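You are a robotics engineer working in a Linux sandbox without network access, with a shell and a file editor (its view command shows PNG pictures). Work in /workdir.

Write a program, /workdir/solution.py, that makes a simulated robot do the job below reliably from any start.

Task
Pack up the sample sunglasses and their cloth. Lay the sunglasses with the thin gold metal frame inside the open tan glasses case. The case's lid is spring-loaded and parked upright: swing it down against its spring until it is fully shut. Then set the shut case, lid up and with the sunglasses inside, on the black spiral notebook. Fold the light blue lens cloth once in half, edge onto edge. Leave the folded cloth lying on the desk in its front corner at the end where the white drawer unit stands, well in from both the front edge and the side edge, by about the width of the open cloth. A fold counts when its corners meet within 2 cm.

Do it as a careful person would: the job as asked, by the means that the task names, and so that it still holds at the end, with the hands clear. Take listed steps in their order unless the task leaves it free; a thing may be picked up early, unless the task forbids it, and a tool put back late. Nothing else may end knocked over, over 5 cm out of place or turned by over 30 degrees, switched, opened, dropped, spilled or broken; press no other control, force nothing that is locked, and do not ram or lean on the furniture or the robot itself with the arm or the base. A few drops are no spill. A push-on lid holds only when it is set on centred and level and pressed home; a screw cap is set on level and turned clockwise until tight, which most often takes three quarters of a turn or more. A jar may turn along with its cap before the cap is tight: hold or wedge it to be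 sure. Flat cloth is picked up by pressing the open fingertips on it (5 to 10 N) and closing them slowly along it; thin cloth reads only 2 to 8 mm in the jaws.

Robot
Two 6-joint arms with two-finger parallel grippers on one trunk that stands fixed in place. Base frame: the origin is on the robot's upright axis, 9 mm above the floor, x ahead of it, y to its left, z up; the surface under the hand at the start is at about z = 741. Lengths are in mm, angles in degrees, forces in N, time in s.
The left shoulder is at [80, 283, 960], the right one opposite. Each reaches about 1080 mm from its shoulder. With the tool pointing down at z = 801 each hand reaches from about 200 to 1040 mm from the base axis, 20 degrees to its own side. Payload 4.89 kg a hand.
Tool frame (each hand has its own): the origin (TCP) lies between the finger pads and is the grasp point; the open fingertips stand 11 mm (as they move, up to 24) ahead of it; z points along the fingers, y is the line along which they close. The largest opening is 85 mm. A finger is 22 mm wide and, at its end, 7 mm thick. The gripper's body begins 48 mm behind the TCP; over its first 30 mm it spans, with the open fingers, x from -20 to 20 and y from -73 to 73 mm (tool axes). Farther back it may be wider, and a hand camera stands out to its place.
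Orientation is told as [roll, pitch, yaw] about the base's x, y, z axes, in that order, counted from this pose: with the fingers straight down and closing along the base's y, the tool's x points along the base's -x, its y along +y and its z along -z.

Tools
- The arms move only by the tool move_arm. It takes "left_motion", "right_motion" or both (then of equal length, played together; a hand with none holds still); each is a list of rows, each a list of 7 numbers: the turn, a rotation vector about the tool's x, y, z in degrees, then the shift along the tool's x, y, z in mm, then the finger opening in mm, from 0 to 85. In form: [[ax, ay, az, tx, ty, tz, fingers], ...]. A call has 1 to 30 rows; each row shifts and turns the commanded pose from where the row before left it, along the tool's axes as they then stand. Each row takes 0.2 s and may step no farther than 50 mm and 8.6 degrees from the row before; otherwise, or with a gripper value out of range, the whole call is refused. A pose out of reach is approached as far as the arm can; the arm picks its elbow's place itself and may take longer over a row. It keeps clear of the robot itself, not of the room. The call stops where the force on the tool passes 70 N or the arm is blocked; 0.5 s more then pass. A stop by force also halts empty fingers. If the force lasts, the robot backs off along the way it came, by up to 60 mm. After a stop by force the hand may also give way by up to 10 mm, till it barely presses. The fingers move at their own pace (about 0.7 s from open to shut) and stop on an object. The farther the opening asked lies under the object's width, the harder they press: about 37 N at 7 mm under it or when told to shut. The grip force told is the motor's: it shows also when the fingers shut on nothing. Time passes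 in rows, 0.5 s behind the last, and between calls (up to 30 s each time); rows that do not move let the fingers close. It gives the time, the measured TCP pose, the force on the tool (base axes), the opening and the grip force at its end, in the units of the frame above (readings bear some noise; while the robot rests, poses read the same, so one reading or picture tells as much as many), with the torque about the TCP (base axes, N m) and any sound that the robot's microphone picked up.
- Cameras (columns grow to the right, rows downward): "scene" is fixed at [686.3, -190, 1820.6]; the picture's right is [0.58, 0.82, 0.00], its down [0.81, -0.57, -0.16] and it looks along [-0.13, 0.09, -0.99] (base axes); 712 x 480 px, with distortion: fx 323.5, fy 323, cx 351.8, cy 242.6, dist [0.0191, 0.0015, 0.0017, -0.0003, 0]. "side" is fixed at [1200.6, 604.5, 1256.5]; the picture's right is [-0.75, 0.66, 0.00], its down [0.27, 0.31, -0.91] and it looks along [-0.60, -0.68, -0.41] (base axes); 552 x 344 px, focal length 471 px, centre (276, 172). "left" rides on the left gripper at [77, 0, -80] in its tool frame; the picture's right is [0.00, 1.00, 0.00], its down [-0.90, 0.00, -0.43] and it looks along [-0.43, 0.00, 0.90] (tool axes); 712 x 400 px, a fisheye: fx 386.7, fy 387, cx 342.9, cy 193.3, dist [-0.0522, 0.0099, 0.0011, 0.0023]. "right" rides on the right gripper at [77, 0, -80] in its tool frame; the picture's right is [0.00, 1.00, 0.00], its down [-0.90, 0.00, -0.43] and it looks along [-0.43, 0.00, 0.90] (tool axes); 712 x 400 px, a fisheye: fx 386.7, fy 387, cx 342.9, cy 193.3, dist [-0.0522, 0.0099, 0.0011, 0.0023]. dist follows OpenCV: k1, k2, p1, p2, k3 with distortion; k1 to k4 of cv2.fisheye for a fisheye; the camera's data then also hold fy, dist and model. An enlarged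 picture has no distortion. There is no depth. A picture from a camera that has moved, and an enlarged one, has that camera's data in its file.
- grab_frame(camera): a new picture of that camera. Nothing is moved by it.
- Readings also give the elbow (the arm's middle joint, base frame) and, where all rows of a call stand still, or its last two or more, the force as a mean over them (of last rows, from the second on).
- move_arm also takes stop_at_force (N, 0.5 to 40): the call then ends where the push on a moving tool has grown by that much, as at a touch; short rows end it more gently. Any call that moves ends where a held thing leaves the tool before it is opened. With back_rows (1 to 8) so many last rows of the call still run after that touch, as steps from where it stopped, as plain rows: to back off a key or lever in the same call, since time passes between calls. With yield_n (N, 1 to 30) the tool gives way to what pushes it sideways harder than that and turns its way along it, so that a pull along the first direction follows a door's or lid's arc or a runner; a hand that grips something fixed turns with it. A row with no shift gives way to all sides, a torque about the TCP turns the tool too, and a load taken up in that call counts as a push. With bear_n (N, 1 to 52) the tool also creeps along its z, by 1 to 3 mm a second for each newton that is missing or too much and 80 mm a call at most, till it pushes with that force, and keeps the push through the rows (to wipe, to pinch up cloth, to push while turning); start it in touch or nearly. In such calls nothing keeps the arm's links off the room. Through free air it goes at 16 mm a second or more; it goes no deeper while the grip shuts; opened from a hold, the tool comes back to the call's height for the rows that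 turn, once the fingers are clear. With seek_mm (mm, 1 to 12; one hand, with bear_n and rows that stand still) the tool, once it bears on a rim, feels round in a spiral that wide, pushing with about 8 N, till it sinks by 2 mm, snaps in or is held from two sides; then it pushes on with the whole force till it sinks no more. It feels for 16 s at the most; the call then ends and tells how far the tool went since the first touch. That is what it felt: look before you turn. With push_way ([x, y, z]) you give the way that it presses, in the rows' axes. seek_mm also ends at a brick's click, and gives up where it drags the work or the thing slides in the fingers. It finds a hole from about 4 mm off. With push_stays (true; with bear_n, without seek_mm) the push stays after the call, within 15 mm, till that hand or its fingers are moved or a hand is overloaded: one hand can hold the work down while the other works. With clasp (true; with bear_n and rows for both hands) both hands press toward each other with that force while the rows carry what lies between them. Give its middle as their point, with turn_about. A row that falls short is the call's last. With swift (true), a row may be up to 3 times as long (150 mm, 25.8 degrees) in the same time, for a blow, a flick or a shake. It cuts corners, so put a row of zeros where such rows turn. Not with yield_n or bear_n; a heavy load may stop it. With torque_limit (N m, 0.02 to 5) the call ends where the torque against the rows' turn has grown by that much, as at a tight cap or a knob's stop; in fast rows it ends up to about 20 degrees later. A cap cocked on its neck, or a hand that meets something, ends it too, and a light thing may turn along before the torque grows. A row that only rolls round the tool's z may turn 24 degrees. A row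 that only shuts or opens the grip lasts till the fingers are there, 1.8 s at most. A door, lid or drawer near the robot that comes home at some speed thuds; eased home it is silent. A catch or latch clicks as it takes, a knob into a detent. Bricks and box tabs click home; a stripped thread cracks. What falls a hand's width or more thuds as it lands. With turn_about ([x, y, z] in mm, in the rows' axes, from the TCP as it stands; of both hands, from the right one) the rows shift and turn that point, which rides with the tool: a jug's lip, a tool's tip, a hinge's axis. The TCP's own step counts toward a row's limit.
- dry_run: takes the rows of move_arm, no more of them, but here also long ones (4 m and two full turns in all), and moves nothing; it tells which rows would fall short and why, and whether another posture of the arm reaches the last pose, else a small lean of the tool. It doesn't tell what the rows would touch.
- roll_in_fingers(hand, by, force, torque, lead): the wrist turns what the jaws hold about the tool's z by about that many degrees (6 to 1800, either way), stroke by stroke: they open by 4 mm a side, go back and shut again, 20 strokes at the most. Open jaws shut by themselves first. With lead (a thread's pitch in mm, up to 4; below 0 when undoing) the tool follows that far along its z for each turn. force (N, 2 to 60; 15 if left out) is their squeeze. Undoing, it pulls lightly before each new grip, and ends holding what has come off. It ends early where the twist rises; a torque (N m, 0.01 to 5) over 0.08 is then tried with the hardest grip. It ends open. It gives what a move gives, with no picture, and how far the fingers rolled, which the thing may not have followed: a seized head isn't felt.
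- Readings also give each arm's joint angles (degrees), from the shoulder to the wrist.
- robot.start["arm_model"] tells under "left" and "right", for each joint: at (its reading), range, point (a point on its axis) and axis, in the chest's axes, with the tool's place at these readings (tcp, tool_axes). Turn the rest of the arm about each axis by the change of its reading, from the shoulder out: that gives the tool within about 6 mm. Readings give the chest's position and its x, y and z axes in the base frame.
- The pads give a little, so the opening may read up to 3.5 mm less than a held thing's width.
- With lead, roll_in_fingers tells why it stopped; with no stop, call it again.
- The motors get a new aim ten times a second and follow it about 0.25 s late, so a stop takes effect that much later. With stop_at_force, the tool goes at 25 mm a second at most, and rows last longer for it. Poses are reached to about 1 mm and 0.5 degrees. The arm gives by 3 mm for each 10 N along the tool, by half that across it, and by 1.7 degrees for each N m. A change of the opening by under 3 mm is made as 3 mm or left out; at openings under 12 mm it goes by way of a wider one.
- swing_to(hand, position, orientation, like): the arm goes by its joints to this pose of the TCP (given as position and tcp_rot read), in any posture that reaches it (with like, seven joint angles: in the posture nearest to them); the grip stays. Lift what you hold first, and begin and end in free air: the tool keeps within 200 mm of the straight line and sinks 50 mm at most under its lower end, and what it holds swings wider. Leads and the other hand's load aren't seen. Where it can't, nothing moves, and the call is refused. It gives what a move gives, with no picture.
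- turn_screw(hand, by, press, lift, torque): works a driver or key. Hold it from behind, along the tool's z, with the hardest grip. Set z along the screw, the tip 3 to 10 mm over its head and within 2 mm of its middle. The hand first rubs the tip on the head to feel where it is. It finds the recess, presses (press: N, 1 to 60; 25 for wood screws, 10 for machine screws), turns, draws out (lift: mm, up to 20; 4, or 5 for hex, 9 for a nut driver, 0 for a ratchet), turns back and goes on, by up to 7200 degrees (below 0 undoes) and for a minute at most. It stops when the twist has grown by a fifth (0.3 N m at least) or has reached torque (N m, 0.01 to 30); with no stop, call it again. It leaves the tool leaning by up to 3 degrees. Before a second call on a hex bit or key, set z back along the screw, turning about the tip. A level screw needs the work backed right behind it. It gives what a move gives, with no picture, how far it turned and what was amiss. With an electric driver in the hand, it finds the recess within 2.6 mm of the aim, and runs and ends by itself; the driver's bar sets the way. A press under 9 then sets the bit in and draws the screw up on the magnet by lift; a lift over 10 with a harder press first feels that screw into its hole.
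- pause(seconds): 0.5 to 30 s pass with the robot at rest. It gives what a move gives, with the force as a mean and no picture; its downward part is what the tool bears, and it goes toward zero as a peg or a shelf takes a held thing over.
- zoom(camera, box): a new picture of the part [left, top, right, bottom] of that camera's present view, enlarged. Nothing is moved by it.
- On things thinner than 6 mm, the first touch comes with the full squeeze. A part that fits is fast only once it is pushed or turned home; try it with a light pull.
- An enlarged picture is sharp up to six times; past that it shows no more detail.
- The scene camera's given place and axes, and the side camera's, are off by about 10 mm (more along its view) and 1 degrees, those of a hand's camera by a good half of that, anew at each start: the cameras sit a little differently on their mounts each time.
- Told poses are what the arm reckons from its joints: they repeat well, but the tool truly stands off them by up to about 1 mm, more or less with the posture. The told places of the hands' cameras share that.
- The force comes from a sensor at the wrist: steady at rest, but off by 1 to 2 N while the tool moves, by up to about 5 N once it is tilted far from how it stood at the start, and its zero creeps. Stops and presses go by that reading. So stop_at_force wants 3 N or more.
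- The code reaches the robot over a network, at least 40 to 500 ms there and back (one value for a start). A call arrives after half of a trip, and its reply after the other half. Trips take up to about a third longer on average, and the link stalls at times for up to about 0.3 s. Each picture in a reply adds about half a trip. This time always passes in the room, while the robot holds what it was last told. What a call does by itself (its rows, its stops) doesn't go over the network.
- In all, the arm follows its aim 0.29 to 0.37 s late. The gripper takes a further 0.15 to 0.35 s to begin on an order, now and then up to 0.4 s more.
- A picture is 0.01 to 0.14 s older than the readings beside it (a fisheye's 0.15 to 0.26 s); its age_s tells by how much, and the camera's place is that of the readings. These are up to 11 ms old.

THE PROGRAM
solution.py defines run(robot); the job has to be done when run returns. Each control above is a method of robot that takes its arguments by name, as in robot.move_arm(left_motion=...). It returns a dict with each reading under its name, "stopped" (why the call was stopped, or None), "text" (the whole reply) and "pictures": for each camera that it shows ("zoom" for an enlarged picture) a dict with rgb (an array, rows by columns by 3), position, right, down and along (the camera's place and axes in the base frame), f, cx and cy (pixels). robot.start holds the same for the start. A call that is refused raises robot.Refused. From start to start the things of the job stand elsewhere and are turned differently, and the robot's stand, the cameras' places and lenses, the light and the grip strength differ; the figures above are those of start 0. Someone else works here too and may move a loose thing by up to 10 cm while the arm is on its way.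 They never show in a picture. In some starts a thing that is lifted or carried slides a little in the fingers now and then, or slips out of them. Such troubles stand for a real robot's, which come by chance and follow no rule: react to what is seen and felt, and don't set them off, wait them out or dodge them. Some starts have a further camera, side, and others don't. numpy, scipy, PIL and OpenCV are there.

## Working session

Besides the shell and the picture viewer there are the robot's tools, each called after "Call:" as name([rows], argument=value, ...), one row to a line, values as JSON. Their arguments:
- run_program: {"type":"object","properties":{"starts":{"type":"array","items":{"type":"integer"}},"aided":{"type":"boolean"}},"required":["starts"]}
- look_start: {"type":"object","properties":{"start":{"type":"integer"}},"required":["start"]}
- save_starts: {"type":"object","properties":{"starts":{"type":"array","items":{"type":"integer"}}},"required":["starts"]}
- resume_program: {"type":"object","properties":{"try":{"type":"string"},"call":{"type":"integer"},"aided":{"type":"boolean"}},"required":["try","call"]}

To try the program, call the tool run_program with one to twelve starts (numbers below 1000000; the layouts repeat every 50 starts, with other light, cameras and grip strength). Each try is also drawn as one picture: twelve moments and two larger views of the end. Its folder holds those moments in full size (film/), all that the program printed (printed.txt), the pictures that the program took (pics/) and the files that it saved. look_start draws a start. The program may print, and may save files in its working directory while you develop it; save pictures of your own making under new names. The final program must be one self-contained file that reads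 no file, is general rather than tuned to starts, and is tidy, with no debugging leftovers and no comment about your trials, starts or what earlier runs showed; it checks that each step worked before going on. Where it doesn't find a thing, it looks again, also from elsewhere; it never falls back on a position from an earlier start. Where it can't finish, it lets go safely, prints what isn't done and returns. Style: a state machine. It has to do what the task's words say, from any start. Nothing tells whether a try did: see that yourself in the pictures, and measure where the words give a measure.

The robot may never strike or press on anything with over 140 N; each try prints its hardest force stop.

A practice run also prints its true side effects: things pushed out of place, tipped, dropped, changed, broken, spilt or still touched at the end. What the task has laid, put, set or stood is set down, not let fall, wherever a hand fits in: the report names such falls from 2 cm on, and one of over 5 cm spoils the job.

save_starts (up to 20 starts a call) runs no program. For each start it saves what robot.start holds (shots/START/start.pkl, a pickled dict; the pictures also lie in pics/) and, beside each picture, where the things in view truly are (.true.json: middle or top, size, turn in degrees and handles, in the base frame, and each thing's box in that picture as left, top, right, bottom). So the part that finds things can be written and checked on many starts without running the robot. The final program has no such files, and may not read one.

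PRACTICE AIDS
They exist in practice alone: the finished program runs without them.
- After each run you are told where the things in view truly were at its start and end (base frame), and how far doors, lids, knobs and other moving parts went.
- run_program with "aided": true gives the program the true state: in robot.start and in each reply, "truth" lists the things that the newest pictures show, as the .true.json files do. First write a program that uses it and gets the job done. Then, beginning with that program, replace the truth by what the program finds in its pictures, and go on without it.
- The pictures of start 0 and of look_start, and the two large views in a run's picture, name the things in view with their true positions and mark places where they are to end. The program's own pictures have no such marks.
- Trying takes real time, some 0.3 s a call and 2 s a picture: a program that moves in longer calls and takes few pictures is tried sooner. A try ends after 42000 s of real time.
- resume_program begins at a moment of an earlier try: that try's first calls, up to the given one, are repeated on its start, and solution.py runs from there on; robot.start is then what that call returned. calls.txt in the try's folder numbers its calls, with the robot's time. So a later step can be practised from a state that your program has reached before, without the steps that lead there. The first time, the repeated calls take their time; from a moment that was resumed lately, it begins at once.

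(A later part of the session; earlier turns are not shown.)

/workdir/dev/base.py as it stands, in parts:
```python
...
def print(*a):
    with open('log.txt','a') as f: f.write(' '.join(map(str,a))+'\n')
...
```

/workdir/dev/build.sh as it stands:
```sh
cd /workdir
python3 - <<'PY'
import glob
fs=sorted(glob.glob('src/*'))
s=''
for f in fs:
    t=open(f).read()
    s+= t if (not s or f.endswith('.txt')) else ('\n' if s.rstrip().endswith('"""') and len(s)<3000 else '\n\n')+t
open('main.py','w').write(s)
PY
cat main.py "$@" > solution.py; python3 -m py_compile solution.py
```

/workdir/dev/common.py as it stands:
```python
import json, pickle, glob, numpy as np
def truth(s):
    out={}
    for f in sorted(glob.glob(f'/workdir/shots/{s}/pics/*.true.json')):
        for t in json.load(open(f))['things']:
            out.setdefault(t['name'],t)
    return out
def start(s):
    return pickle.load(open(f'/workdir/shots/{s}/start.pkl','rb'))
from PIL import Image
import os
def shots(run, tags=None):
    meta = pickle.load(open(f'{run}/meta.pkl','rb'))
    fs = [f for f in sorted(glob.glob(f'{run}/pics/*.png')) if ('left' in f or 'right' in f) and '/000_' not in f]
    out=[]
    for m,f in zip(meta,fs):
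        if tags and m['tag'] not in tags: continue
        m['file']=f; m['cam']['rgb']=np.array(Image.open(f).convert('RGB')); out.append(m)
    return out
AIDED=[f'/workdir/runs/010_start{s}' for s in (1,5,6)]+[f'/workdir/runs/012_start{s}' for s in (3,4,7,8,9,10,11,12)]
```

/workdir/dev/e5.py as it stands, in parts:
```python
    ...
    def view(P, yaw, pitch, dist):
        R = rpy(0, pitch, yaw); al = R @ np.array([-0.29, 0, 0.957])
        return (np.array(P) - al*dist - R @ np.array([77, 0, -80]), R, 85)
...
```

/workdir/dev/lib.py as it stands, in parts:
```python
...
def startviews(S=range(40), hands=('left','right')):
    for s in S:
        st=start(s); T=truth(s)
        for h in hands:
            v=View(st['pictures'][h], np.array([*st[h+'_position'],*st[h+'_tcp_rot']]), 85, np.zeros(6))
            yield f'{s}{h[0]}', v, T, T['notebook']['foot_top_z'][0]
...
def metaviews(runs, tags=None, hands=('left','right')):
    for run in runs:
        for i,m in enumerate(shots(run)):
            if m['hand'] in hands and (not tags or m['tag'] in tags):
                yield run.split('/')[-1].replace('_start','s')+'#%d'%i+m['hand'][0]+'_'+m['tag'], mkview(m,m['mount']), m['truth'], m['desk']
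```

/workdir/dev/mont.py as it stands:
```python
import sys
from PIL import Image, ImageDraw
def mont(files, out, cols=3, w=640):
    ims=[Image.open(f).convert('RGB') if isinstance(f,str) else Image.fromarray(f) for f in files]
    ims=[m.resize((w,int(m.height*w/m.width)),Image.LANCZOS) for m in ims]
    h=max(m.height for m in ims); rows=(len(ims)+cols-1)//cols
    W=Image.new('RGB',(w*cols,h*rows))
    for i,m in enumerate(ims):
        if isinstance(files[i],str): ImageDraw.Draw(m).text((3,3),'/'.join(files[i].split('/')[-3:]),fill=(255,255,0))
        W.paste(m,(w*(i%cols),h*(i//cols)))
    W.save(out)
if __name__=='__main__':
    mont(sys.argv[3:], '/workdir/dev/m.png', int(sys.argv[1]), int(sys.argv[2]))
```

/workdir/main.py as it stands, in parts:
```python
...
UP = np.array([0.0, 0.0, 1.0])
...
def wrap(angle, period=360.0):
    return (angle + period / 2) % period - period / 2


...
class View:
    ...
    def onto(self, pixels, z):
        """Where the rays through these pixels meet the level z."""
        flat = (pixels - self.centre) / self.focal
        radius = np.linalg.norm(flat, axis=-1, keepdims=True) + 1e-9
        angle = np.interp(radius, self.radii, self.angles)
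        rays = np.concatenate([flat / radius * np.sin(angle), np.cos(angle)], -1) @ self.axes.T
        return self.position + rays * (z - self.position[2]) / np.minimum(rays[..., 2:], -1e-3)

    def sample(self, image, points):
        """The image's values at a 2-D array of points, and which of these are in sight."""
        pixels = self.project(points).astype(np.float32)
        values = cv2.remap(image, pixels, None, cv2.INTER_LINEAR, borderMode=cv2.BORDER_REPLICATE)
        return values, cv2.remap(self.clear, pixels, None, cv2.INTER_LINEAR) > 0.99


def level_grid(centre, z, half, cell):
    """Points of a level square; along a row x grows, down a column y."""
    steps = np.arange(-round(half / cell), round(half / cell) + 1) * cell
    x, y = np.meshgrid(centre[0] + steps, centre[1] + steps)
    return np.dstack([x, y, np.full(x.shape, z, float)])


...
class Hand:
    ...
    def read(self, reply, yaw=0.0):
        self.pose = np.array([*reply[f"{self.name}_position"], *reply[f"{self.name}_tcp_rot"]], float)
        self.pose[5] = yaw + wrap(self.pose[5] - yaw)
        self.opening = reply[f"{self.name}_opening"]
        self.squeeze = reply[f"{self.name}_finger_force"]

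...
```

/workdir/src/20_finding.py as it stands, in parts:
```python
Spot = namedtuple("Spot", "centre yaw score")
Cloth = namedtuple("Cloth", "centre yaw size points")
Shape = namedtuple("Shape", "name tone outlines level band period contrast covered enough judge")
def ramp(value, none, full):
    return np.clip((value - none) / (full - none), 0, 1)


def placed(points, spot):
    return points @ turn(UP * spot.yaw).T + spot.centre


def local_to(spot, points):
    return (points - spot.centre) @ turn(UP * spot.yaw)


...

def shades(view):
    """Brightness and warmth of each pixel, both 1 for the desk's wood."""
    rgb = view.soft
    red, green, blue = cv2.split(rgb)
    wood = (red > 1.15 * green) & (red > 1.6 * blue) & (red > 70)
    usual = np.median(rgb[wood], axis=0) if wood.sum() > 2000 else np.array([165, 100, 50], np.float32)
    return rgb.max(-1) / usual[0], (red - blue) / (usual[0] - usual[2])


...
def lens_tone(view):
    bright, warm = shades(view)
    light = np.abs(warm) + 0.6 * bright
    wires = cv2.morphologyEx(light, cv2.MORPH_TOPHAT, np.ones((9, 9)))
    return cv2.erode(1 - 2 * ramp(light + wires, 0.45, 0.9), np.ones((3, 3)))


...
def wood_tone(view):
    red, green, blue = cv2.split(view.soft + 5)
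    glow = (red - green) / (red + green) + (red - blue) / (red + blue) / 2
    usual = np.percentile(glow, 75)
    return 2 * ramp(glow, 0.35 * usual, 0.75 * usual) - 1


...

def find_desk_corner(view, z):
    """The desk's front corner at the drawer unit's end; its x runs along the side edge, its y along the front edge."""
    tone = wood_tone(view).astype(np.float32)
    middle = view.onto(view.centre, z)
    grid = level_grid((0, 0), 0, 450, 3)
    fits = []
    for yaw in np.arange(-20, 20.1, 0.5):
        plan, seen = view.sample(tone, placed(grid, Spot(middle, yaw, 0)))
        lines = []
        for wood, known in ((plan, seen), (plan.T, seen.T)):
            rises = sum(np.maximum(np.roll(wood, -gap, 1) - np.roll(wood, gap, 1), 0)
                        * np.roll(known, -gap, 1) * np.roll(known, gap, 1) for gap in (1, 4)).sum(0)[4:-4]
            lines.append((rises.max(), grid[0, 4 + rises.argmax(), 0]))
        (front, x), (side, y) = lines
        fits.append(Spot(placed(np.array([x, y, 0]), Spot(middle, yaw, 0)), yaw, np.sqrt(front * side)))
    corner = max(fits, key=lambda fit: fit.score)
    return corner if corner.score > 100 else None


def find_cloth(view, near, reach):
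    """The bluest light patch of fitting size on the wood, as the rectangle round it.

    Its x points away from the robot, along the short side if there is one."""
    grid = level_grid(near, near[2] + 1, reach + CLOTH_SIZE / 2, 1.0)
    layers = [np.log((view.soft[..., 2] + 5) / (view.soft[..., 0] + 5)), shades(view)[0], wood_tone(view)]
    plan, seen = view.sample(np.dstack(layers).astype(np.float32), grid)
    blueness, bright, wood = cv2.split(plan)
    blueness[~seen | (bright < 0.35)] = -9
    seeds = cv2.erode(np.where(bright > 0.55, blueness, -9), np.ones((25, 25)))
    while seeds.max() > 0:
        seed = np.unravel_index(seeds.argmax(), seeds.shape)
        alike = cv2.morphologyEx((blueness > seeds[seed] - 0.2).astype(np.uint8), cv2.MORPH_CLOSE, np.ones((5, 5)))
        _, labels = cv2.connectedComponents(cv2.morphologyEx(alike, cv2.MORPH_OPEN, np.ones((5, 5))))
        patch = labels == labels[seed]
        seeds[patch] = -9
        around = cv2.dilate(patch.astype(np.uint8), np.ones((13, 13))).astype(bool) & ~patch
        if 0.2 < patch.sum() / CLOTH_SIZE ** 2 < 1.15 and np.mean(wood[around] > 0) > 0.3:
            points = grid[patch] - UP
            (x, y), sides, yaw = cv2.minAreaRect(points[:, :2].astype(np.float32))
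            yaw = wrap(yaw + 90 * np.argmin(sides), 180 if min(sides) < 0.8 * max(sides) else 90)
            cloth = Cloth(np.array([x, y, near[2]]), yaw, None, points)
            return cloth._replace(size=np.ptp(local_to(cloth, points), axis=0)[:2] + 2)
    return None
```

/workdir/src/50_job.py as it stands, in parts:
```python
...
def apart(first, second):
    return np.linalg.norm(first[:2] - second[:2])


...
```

View /workdir/dev/m.png

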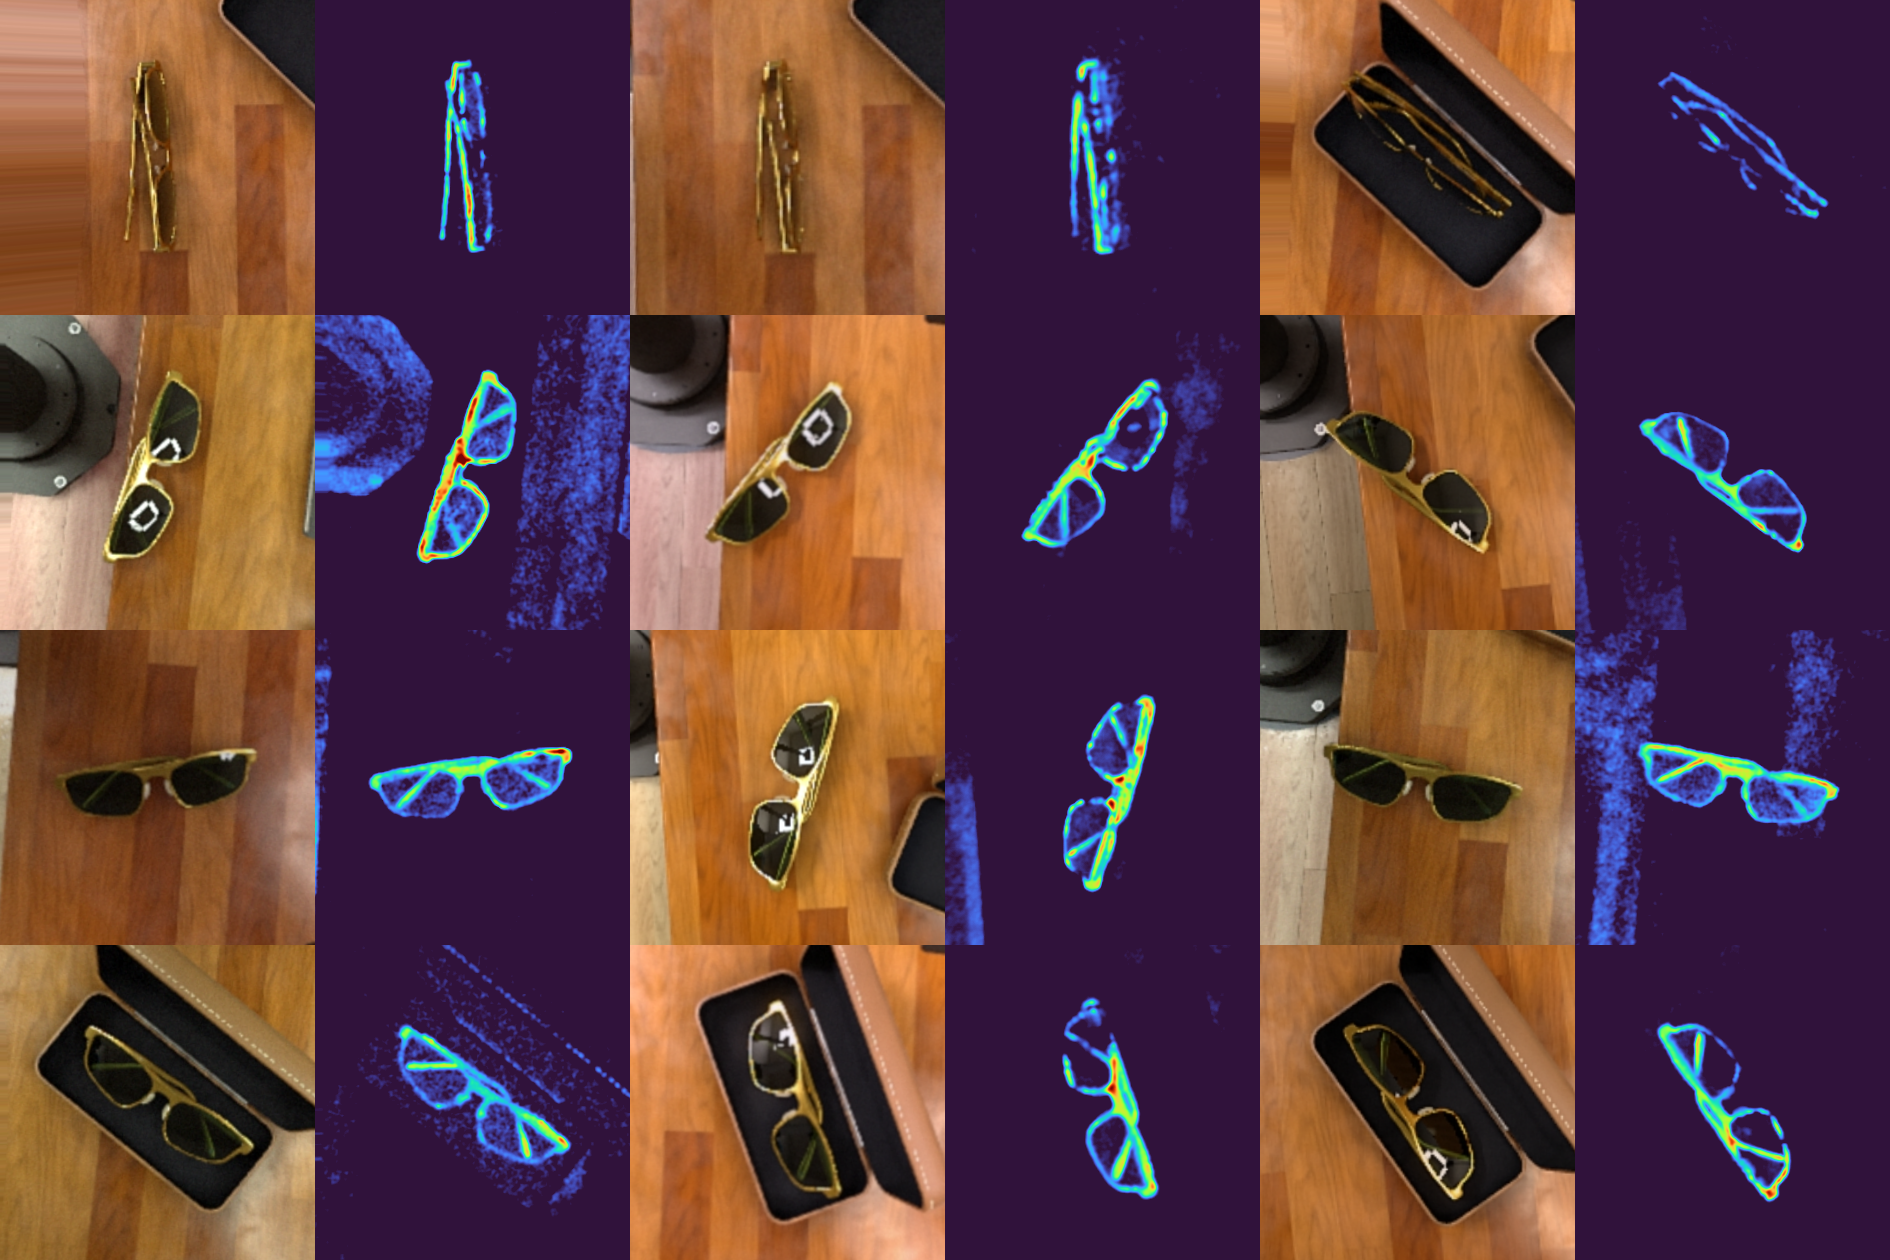

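```bash
cd /workdir && python3 - <<'E'
p='src/20_finding.py'; s=open(p).read()
s=s.replace('''def shades(view):
    """Brightness and warmth of each pixel, both 1 for the desk's wood."""
    rgb = view.soft
    red, green, blue = cv2.split(rgb)
    wood = (red > 1.15 * green) & (red > 1.6 * blue) & (red > 70)
    usual = np.median(rgb[wood], axis=0) if wood.sum() > 2000 else np.array([165, 100, 50], np.float32)
    return rgb.max(-1) / usual[0], (red - blue) / (usual[0] - usual[2])
''','''def wood_colour(view):
    red, green, blue = cv2.split(view.soft)
    wood = (red > 1.15 * green) & (red > 1.8 * blue) & (red > 70)
    return np.median(view.soft[wood], axis=0) if wood.sum() > 2000 else np.array([165, 100, 50], np.float32)


def shades(view):
    """Brightness and warmth of each pixel, both 1 for the desk's wood."""
    rgb, wood = view.soft, wood_colour(view)
    return rgb.max(-1) / wood[0], (rgb[..., 0] - rgb[..., 2]) / (wood[0] - wood[2])


def gleam(view):
    """How much yellower than the wood the thin things in a view are."""
    (red, green, blue), wood = cv2.split(view.soft), wood_colour(view)
    hue = (wood[1] - wood[2]) / (wood[0] - wood[2]) + 0.05
    yellow = np.maximum(green - blue - hue * (red - blue), 0) / wood[0]
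    return yellow - cv2.morphologyEx(cv2.GaussianBlur(yellow, (0, 0), 2), cv2.MORPH_OPEN, np.ones((19, 19)))
''')
s=s.replace('''    red, green, blue = cv2.split(view.soft + 5)
    glow = (red - green) / (red + green) + (red - blue) / (red + blue) / 2
    usual = np.percentile(glow, 75)
    return 2 * ramp(glow, 0.35 * usual, 0.75 * usual) - 1
''','''    bright, warm = shades(view)
    return 2 * ramp(warm / (bright + 0.05), 0.4, 0.8) - 1
''')
a=s.index('def find_desk_corner'); b=s.index('def find_cloth')
s=s[:a]+'''def find_desk_corner(view, z):
    """The desk's front corner at the drawer unit's end; its x runs along the side edge, its y along the front edge."""
    tone = wood_tone(view).astype(np.float32)
    fits = []
    for yaw in np.arange(-20, 20.1, 0.5):
        grid = placed(level_grid((0, 0), 0, 450, 3), Spot(view.onto(view.centre, z), yaw, 0))
        plan, seen = view.sample(tone, grid)
        edges = []
        for wood, known in ((plan, seen), (plan.T, seen.T)):
            rise = sum((np.roll(wood, -gap, 1) - np.roll(wood, gap, 1)) / 4
                       * np.roll(known, -gap, 1) * np.roll(known, gap, 1) for gap in (1, 4))
            edges.append(cv2.blur(rise, (1, 70), anchor=(0, 0), borderType=cv2.BORDER_CONSTANT).clip(0))
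        both = np.sqrt(edges[0] * edges[1].T)[4:-4, 4:-4]
        fits.append(Spot(grid[4:-4, 4:-4].reshape(-1, 3)[both.argmax()], yaw, both.max()))
    corner = max(fits, key=lambda fit: fit.score)
    return corner if corner.score > 0.01 else None


def patch_of(points, z):
    """The rectangle round some level points. Its x points away from the robot, along the short side if there is one."""
    (x, y), sides, yaw = cv2.minAreaRect(points[:, :2].astype(np.float32))
    period = 180 if min(sides) < 0.8 * max(sides) else 90
    patch = Patch(np.array([x, y, z]), wrap(yaw + 90 * np.argmin(sides), period), None, points)
    return patch._replace(size=np.ptp(local_to(patch, points), axis=0)[:2] + 1)


def find_gold_frame(view, near, reach):
    """The gold sunglasses, however they lie, as the rectangle round their frame with its x along them."""
    grid = level_grid(near, near[2] + 22, reach + 75, 1.0)
    gold, seen = view.sample(gleam(view), grid)
    wires = cv2.morphologyEx((gold * seen > 0.03).astype(np.uint8), cv2.MORPH_OPEN, np.ones((2, 2)))
    count, labels = cv2.connectedComponents(cv2.dilate(wires, np.ones((7, 7))))
    amounts = np.bincount((labels * wires).ravel(), (gold * wires).ravel(), count)
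    for label in sorted(np.flatnonzero(amounts > 12), key=lambda label: -amounts[label]):
        frame = patch_of(grid[labels * wires == label], near[2])
        if 14 < frame.size[0] < 70 and 120 < frame.size[1] < 162:
            return frame._replace(yaw=frame.yaw + 90, size=frame.size[::-1])
    return None


'''+s[b:]
a=s.index("            points = grid[patch] - UP")
s=s[:a]+"            return patch_of(grid[patch], near[2])\n    return None\n"
s=s.replace('''as the rectangle round it.

    Its x points away from the robot, along the short side if there is one."""''','''as the rectangle round it."""''')
s=s.replace('Cloth = namedtuple("Cloth"','Patch = namedtuple("Patch"')
open(p,'w').write(s)
E
bash dev/build.sh dev/hooks.py; cd dev; cat > t12.py <<'E'
from lib import *
R=sorted(glob.glob('/workdir/runs/01[45]*')+glob.glob('/workdir/runs/020*'))
print('corner')
for n,v,T,z in itertools.chain(metaviews(R,('find_corner',)), startviews(hands=('right',))):
    t=T['desk right corner']; c=find_desk_corner(v,z); e=local_to(c,np.array(t.get('centre',t.get('top'))))[:2]-(190,185)
    print(n.split('#')[0],'%.2f'%c.score,'' if np.abs(e).max()<20 else 'BAD',end='; ')
print('\nfalse',[round(float(find_desk_corner(v,z).score),2) for n,v,T,z in startviews(hands=('left',))])
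E
python3 t12.py; cat > t13.py <<'E'
from lib import *
R=sorted(glob.glob('/workdir/runs/01[45]*')+glob.glob('/workdir/runs/02*'))
E=[];ims=[]
for n,v,T,z in metaviews(R,('check_open_case','take_glasses')):
    if 'gold sunglasses' not in T: continue
    t=T['gold sunglasses']; c=np.array([*t['centre'][:2],z]); tr=Spot(c,t['yaw'],0)
    if apart(v.position,c)>45 or v.position[2]<z+280: continue
    f=find_gold_frame(v,c,150)
    e=f and np.array([*local_to(tr,f.centre)[:2],wrap(f.yaw-tr.yaw,180),*f.size])
    if f: E.append(e)
    if not f or np.abs(e[:3]).max()>4.5:
        print(n,e,t['tilt']); g=level_grid(c,z+22,110,.7)
        ims+=[v.sample(v.rgb,g)[0].astype(np.uint8), cv2.applyColorMap((np.clip(v.sample(gleam(v),g)[0]/.12,0,1)*255).astype(np.uint8),cv2.COLORMAP_TURBO)[...,::-1].copy()]
E=np.array(E); print(len(E),E.mean(0),E.std(0),E.min(0),E.max(0))
if ims: mont(ims[:24],'m.png',6,315)
for n,v,T,z in startviews():
    f=find_gold_frame(v,np.array([*v.onto(v.centre,z)[:2],z]),400)
    if f and apart(f.centre,np.array(T['gold sunglasses']['centre']))>30: print('FALSE',n,f.centre,f.size)
E
python3 t13.py
```

```text
corner
015s13 0.96 ; 015s14 0.88 ; 015s20 0.96 ; 015s25 0.71 ; 015s26 0.92 ; 015s36 0.87 ; 015s8 0.93 ; 020s15 0.93 ; 020s15 0.93 ; 020s16 0.94 ; 020s16 0.94 ; 020s17 0.60 BAD; 020s17 0.60 BAD; 020s18 0.71 ; 020s18 0.71 ; 020s19 0.57 ; 020s19 0.57 ; 020s21 0.75 ; 020s21 0.75 ; 020s23 0.95 ; 020s23 0.95 ; 020s24 0.51 ; 020s24 0.51 ; 020s25 0.73 ; 020s25 0.73 ; 020s27 0.57 BAD; 020s27 0.58 BAD; 020s28 0.95 ; 020s28 0.96 ; 0r 0.57 BAD; 1r 0.61 ; 2r 0.60 BAD; 3r 0.70 BAD; 4r 0.56 BAD; 5r 0.54 BAD; 6r 0.57 BAD; 7r 0.57 BAD; 8r 0.59 BAD; 9r 0.62 BAD; 10r 0.48 BAD; 11r 0.47 BAD; 12r 0.54 BAD; 13r 0.52 BAD; 14r 0.48 BAD; 15r 0.61 BAD; 16r 0.63 BAD; 17r 0.49 BAD;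 18r 0.54 BAD; 19r 0.43 BAD; 20r 0.63 BAD; 21r 0.34 BAD; 22r 0.57 BAD; 23r 0.64 BAD; 24r 0.39 BAD; 25r 0.56 BAD; 26r 0.63 BAD; 27r 0.58 BAD; 28r 0.60 BAD; 29r 0.44 BAD; 30r 0.57 BAD; 31r 0.66 BAD; 32r 0.63 BAD; 33r 0.57 BAD; 34r 0.47 BAD; 35r 0.52 BAD; 36r 0.59 BAD; 37r 0.58 BAD; 38r 0.61 BAD; 39r 0.61 BAD; 
false [0.31, 0.31, 0.42, 0.24, 0.35, 0.3, 0.45, 0.23, 0.24, 0.29, 0.33, 0.33, 0.29, 0.2, 0.28, 0.39, 0.21, 0.29, 0.31, 0.25, 0.18, 0.46, 0.23, 0.21, 0.31, 0.43, 0.53, 0.31, 0.43, 0.34, 0.25, 0.23, 0.46, 0.32, 0.36, 0.29, 0.42, 0.44, 0.24, 0.33]
015s25#8l_take_glasses None 1
015s25#13l_check_open_case [-10.11   1.06   0.28 126.67  38.24] 1
015s34#12l_check_open_case None 54
015s34#13l_take_glasses None 54
020s22#13l_take_glasses [ -0.34  -6.99   0.19 134.77  32.26] 99
020s25#8l_take_glasses [ -8.51  -0.35  -1.   126.    38.  ] 1
020s25#12l_check_open_case [-10.21   1.21   0.9  126.68  37.3 ] 1
020s28#12l_check_open_case None 1
52 [ -1.37   1.02   0.03 141.03  39.56] [2.48 1.56 1.11 4.   1.42] [-10.21  -6.99  -2.43 126.    32.26] [  1.75   4.18   3.98 144.    41.32]
FALSE 2r [ 666.64 -211.16  746.  ] [151.  16.]
FALSE 3l [1017.65  253.7   754.  ] [121.66  37.6 ]
FALSE 3r [848.76 160.92 754.  ] [144.18  22.32]
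FALSE 4r [ 667.88 -273.12  757.  ] [156.71  16.34]
FALSE 8l [846.   270.38 755.  ] [127.07  29.44]
FALSE 9l [950.38 352.11 751.  ] [135.71  39.33]
FALSE 12l [958.48 333.96 746.  ] [123.91  43.37]
FALSE 12r [ 672.21 -537.19  746.  ] [140.  33.]
FALSE 13r [ 687.72 -558.74  749.  ] [121.36  34.73]
FALSE 14l [1010.8   440.78  748.  ] [131.08  40.41]
FALSE 15r [ 599.48 -514.2   749.  ] [123.71  24.88]
FALSE 17l [846.56 306.38 752.  ] [148.57  23.71]
FALSE 17r [ 770.73 -456.52  752.  ] [153.93  32.85]
FALSE 20l [547.09 277.18 756.  ] [131.46  28.43]
FALSE 21r [ 747.85 -477.38  746.  ] [140.34  35.23]
FALSE 22l [984.28 356.74 752.  ] [129.07  36.34]
FALSE 23r [ 679.07 -459.93  741.  ] [145.31  54.84]
FALSE 24l [837.22 406.57 755.  ] [160.7  38. ]
FALSE 24r [727.89 -80.94 755.  ] [144.38  16.88]
FALSE 28r [ 652.64 -468.37  745.  ] [153.  44.]
FALSE 29r [ 721.36 -443.95  758.  ] [149.51  31.58]
FALSE 30r [ 621.18 -514.28  746.  ] [123.06  25.98]
FALSE 31l [1046.03  252.3   760.  ] [126.87  37.06]
FALSE 33l [956.65 372.17 741.  ] [126.32  42.04]
FALSE 33r [ 680.23 -400.21  741.  ] [140.11  65.16]
FALSE 34r [ 715.42 -310.65  751.  ] [120.9   24.38]
FALSE 36r [ 660.92 -199.18  752.  ] [152.51  18.06]
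FALSE 37l [1048.54  249.7   758.  ] [148.11  42.32]
FALSE 37r [ 714.15 -608.9   758.  ] [152.27  33.65]
FALSE 39l [1038.8   369.21  757.  ] [154.41  44.25]
```

```bash
cd /workdir/dev; cp m.png m2.png; python3 - <<'E'
from lib import *
ims=[]
for s in (17,27,24,19):
    n,v,T,z=next(metaviews([f'/workdir/runs/020_start{s}'],('find_corner',)))
    b,w=shades(v)
    ims+=[v.rgb.astype(np.uint8),cv2.applyColorMap((np.clip(w/(b+.05)/1.25,0,1)*255).astype(np.uint8),cv2.COLORMAP_TURBO)[...,::-1].copy()]
mont(ims,'m.png',4,480)
a=Image.open('m.png'); b=Image.open('m2.png'); W=Image.new('RGB',(1920,a.height+b.height)); W.paste(a,(0,0)); W.paste(b,(0,a.height)); W.save('m.png')
E
```

```text
(no output)
```

View /workdir/dev/m.png

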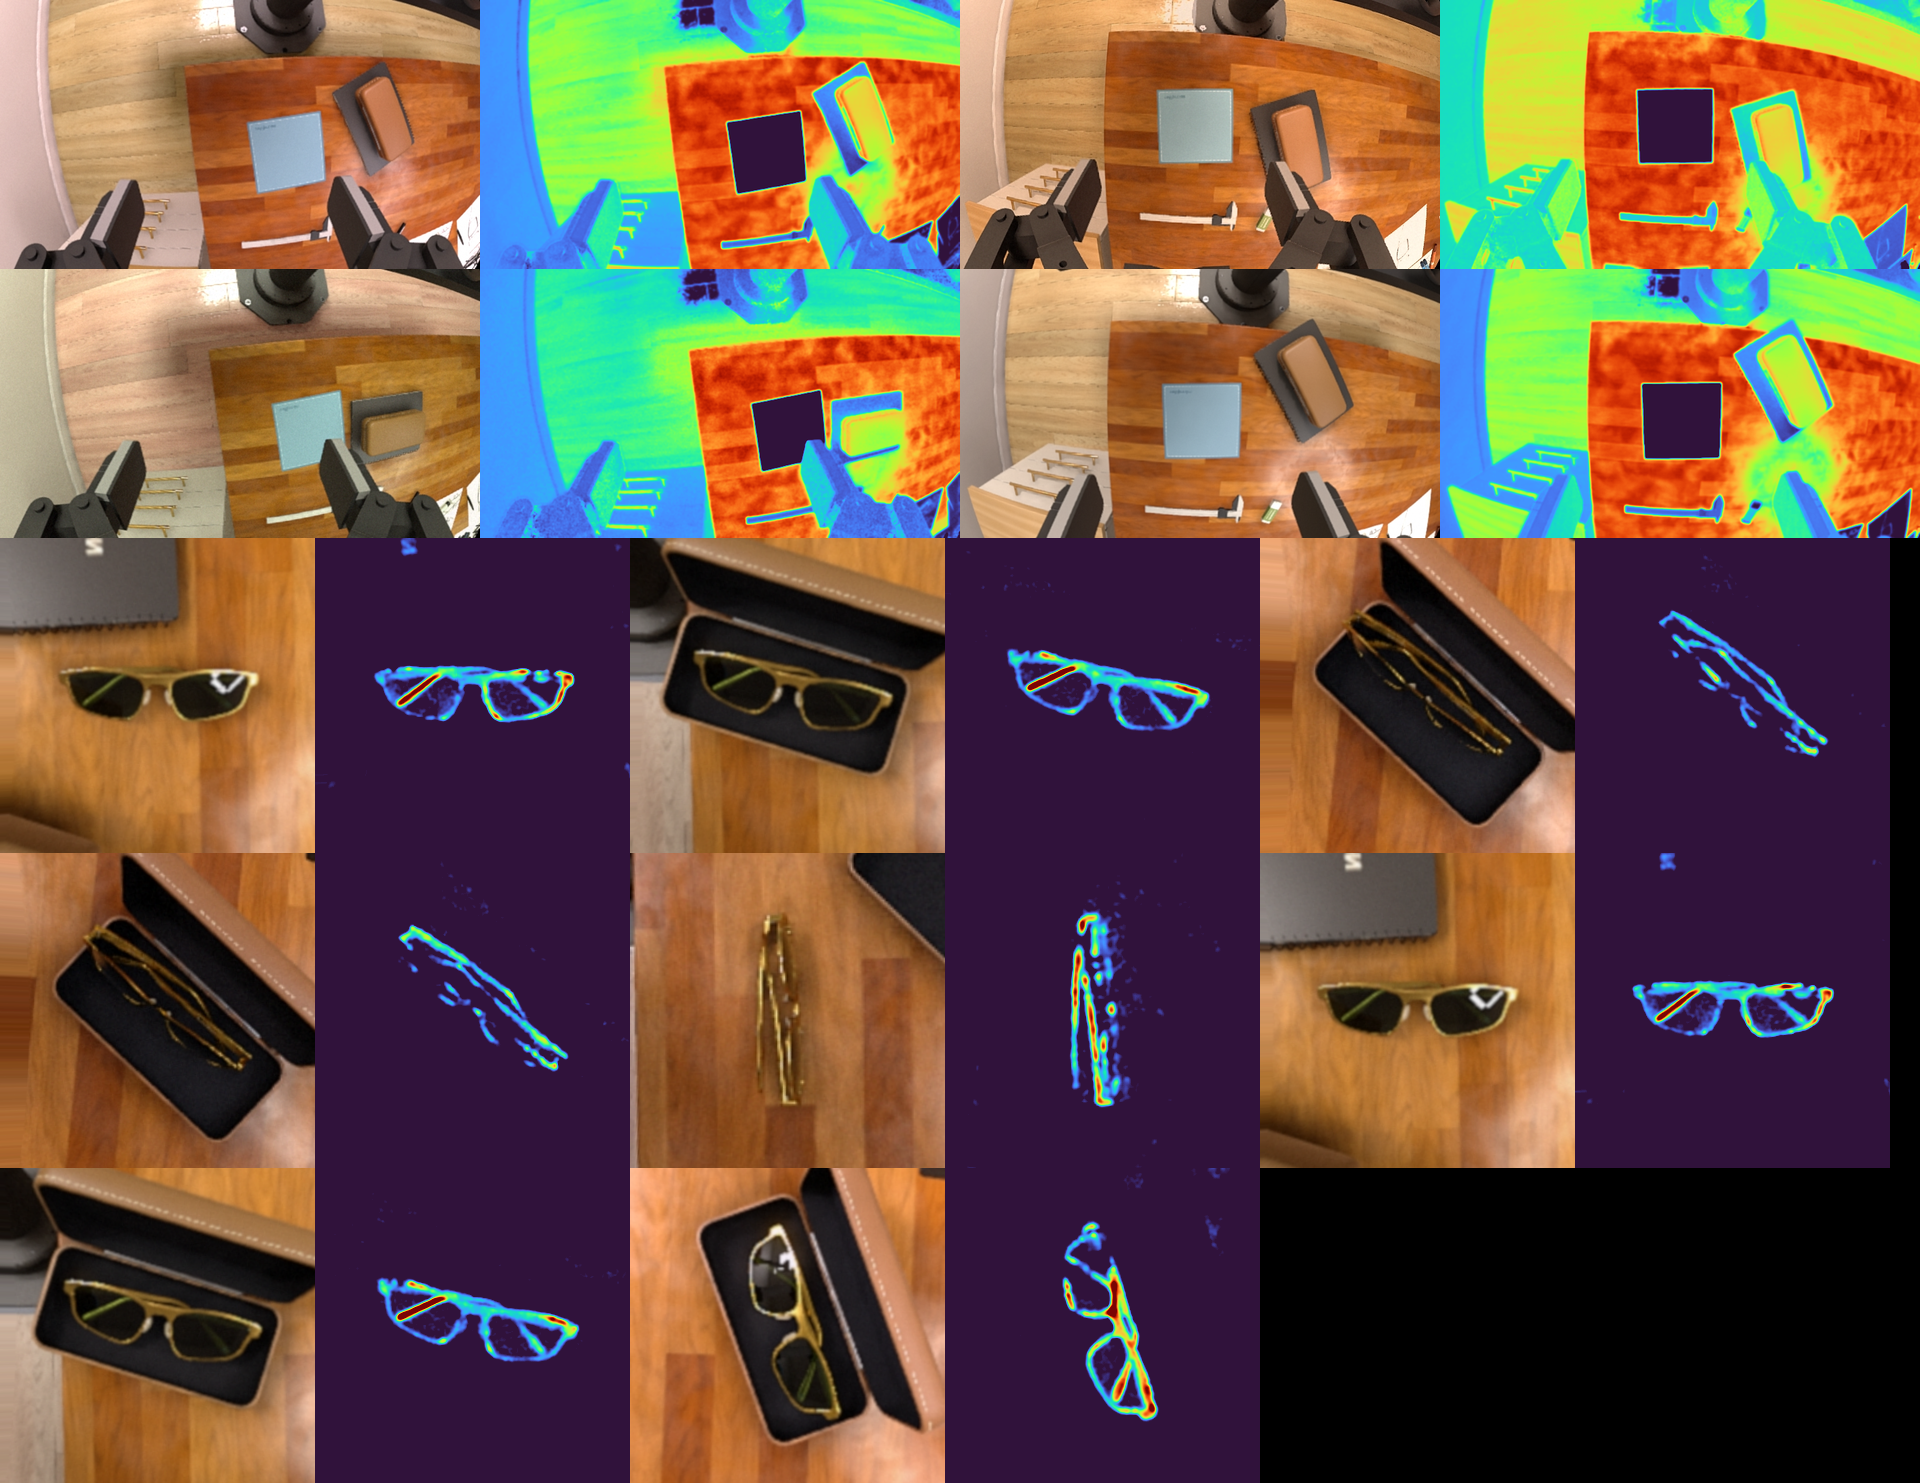

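```bash
cd /workdir && wc -l src/* && cat src/10_geometry.py
```

```text
  195 src/10_geometry.py
  299 src/20_finding.py
   67 src/30_motion.py
  118 src/40_planning.py
  348 src/50_job.py
  100 src/60_cloth.py.txt
 1127 total
import copy
import itertools
from collections import Counter, namedtuple

import cv2
import numpy as np
from scipy.ndimage import maximum_filter1d
from scipy.optimize import least_squares
from scipy.spatial.transform import Rotation

UP = np.array([0.0, 0.0, 1.0])
TOOL_DOWN = np.diag([-1.0, 1.0, -1.0])
CAMERA_AT = np.array([77.0, 0.0, -80.0])
CAMERA_AIM = np.array([-0.292, 0.0, 0.956])


def wrap(angle, period=360.0):
    return (angle + period / 2) % period - period / 2


def heading(yaw):
    return np.array([np.cos(np.radians(yaw)), np.sin(np.radians(yaw)), 0.0])


def turn(vector):
    return Rotation.from_rotvec(vector, degrees=True).as_matrix()


# A pose is [x, y, z, roll, pitch, yaw] of a TCP; its yaw is not wrapped, so it tells how the wrist is wound.

def tool_axes(angles):
    return Rotation.from_euler("xyz", angles, degrees=True).as_matrix() @ TOOL_DOWN


def pose_with(point, angles, in_tool=(0, 0, 0)):
    """The pose that brings a point of the tool to a point of the room."""
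    return np.array([*(point - tool_axes(angles) @ in_tool), *angles], float)


def shifted(pose, by):
    return pose + [*by, 0, 0, 0]


def backed(pose, distance):
    return shifted(pose, -distance * tool_axes(pose[3:])[:, 2])


def at_height(pose, z):
    return shifted(pose, UP * (z - pose[2]))


def from_tool(pose, points):
    return points @ tool_axes(pose[3:]).T + pose[:3]


def into_tool(pose, points):
    return (points - pose[:3]) @ tool_axes(pose[3:])


def between(start, end, step, swing):
    """Poses along a straight move, no more than step mm and swing degrees apart."""
    change = end - start
    count = max(1, np.ceil(np.linalg.norm(change[:3]) / step), np.ceil(np.linalg.norm(change[3:]) / swing))
    return list(np.linspace(start, end, int(count) + 1)[1:])


def eye_pose(point, distance, yaw=0.0, slant=0.0):
    """The pose from which a hand's camera has a point in the free middle of its picture."""
    return pose_with(point, (0, 17 - slant, yaw), CAMERA_AT + distance * CAMERA_AIM)


def tip_ahead(opening):
    """How far the fingertips stand ahead of the TCP at this opening."""
    return float(np.interp(opening, [0, 20, 40, 55, 70, 85], [23.1, 23.4, 21.6, 19.0, 15.4, 10.2]))


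def finger_hull(opening, side, margin=0.0):
    """Corner points of one finger with its links, in the tool frame."""
    tip, inner = tip_ahead(opening) + margin, opening / 2 - margin
    sections = [(tip, 11, inner, opening / 2 + 7), (tip - 38, 11, inner, opening / 2 + 14)]
    links = [(tip - 40, 14, inner, opening / 2 + 24), (-55, 20, inner - 8, opening / 2 + 35), (-90, 20, 0, 73)]
    return [np.array([[sx * (x + margin), side * y, z] for z, x, y0, y1 in part for sx in (-1, 1)
                      for y in (y0, y1 + margin)]) for part in (sections, links)]


class View:
    """A picture from a hand camera, with the camera's place corrected for how it sits on its mount."""

    def __init__(self, picture, pose, opening, mount):
        self.picture, self.pose = picture, pose
        self.rgb = np.asarray(picture["rgb"], np.float32)
        self.soft = cv2.GaussianBlur(self.rgb, (0, 0), 1.0)
        self.focal = np.array([picture["f"], picture.get("fy", picture["f"])])
        self.centre = np.array([picture["cx"], picture["cy"]])
        self.angles = np.linspace(0, 1.5, 300)
        k = picture["dist"]
        self.radii = self.angles * np.polyval([k[3], k[2], k[1], k[0], 1], self.angles ** 2)
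        self.remount(mount)
        self.clear = np.ones(self.rgb.shape[:2], np.float32)
        for side in (-1, 1):
            for part in finger_hull(opening, side, 3 if mount.any() else 9):
                self.hide(from_tool(pose, part))

    def hide(self, body):
        """Leaves out the part of the picture that a body covers."""
        self.clear = cv2.fillConvexPoly(self.clear.copy(), cv2.convexHull(self.project(body).astype(np.int32)), 0)

    def as_from(self, pose):
        """This view as if taken at another pose, for measuring what rides with the tool."""
        view = copy.copy(self)
        view.pose, view.position = pose, from_tool(pose, into_tool(self.pose, self.position))
        view.axes = tool_axes(pose[3:]) @ tool_axes(self.pose[3:]).T @ self.axes
        return view

    def remount(self, mount):
        told = np.column_stack([self.picture[name] for name in ("right", "down", "along")])
        tool = tool_axes(self.pose[3:])
        self.position = self.picture["position"] + tool @ mount[:3]
        self.axes = turn(tool @ mount[3:]) @ told

    def project(self, points):
        local = (points - self.position) @ self.axes
        across = np.hypot(local[..., 0], local[..., 1]) + 1e-9
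        radius = np.interp(np.arctan2(across, local[..., 2]), self.angles, self.radii)
        return self.centre + self.focal * local[..., :2] * (radius / across)[..., None]

    def onto(self, pixels, z):
        """Where the rays through these pixels meet the level z."""
        flat = (pixels - self.centre) / self.focal
        radius = np.linalg.norm(flat, axis=-1, keepdims=True) + 1e-9
        angle = np.interp(radius, self.radii, self.angles)
        rays = np.concatenate([flat / radius * np.sin(angle), np.cos(angle)], -1) @ self.axes.T
        return self.position + rays * (z - self.position[2]) / np.minimum(rays[..., 2:], -1e-3)

    def sample(self, image, points):
        """The image's values at a 2-D array of points, and which of these are in sight."""
        pixels = self.project(points).astype(np.float32)
        values = cv2.remap(image, pixels, None, cv2.INTER_LINEAR, borderMode=cv2.BORDER_REPLICATE)
        return values, cv2.remap(self.clear, pixels, None, cv2.INTER_LINEAR) > 0.99


def level_grid(centre, z, half, cell):
    """Points of a level square; along a row x grows, down a column y."""
    steps = np.arange(-round(half / cell), round(half / cell) + 1) * cell
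    x, y = np.meshgrid(centre[0] + steps, centre[1] + steps)
    return np.dstack([x, y, np.full(x.shape, z, float)])


def grain_matches(first, second, centre, z, reach):
    """Pixels of two views that show the same spots of the desk top."""
    grid, half = level_grid(centre, z, 330, 1.0), 20
    plans, usable = [], []
    for view in (first, second):
        plan, seen = view.sample(np.log(view.rgb[..., :2].sum(-1) + 30), grid)
        grain = cv2.GaussianBlur(plan, (0, 0), 1.3) - cv2.GaussianBlur(plan, (0, 0), 6)
        plans.append(np.tanh(grain / 0.06))
        usable.append(cv2.erode(seen.astype(np.uint8), np.ones((2 * half + 13,) * 2), borderValue=0))
    both = usable[0] & usable[1]
    edge = half + reach
    both[:edge], both[-edge - 1:], both[:, :edge], both[:, -edge - 1:] = 0, 0, 0, 0
    corners = cv2.goodFeaturesToTrack(plans[0], 400, 0.005, 14, mask=both, blockSize=15)
    here, there = [], []
    for column, row in [] if corners is None else corners[:, 0].astype(int):
        patch = plans[0][row - half:row + half + 1, column - half:column + half + 1]
        area = plans[1][row - edge:row + edge + 1, column - edge:column + edge + 1]
        likeness = cv2.matchTemplate(area, patch, cv2.TM_CCOEFF_NORMED)
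        _, best, _, (u, v) = cv2.minMaxLoc(likeness)
        if best > 0.6 and 0 < u < 2 * reach and 0 < v < 2 * reach:
            shift = [at - reach + (c - a) / (2 * (2 * best - a - c) + 1e-9)
                     for at, (a, _, c) in ((u, likeness[v, u - 1:u + 2]), (v, likeness[v - 1:v + 2, u]))]
            here.append(grid[row, column])
            there.append(grid[row, column] + [*shift, 0])
    return first.project(np.reshape(here, (-1, 3))), second.project(np.reshape(there, (-1, 3)))


def calibrate(views, centre, z, z_doubt):
    """The camera's mount error and the desk's height that make these views of the desk agree.

    Also tells on how many spots they agree."""
    guess = np.array([0, 0, 0, 0, 0, 0, z], float)
    doubt = np.array([4, 4, 5, 0.5, 0.5, 0.5, z_doubt])
    state, agreeing = guess.copy(), 0

    def gaps(trial):
        for view in views:
            view.remount(trial[:6])
        return np.concatenate([(a.onto(p, trial[6]) - b.onto(q, trial[6]))[:, :2] for a, b, p, q in pairs])

    for reach, scales in ((36, (6, 2, 0.8)), (8, (1.0, 0.4))):
        pairs = [(a, b, *grain_matches(a, b, centre, state[6], reach)) for a, b in itertools.combinations(views, 2)]
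        for scale in scales:
            state = least_squares(lambda trial: np.append(gaps(trial), 0.5 * scale * (trial - guess) / doubt),
                                  state, loss="cauchy", f_scale=scale, x_scale=doubt).x
        agreeing = int((np.linalg.norm(gaps(state), axis=1) < 1.0).sum())
    return state[:6], state[6], agreeing
```

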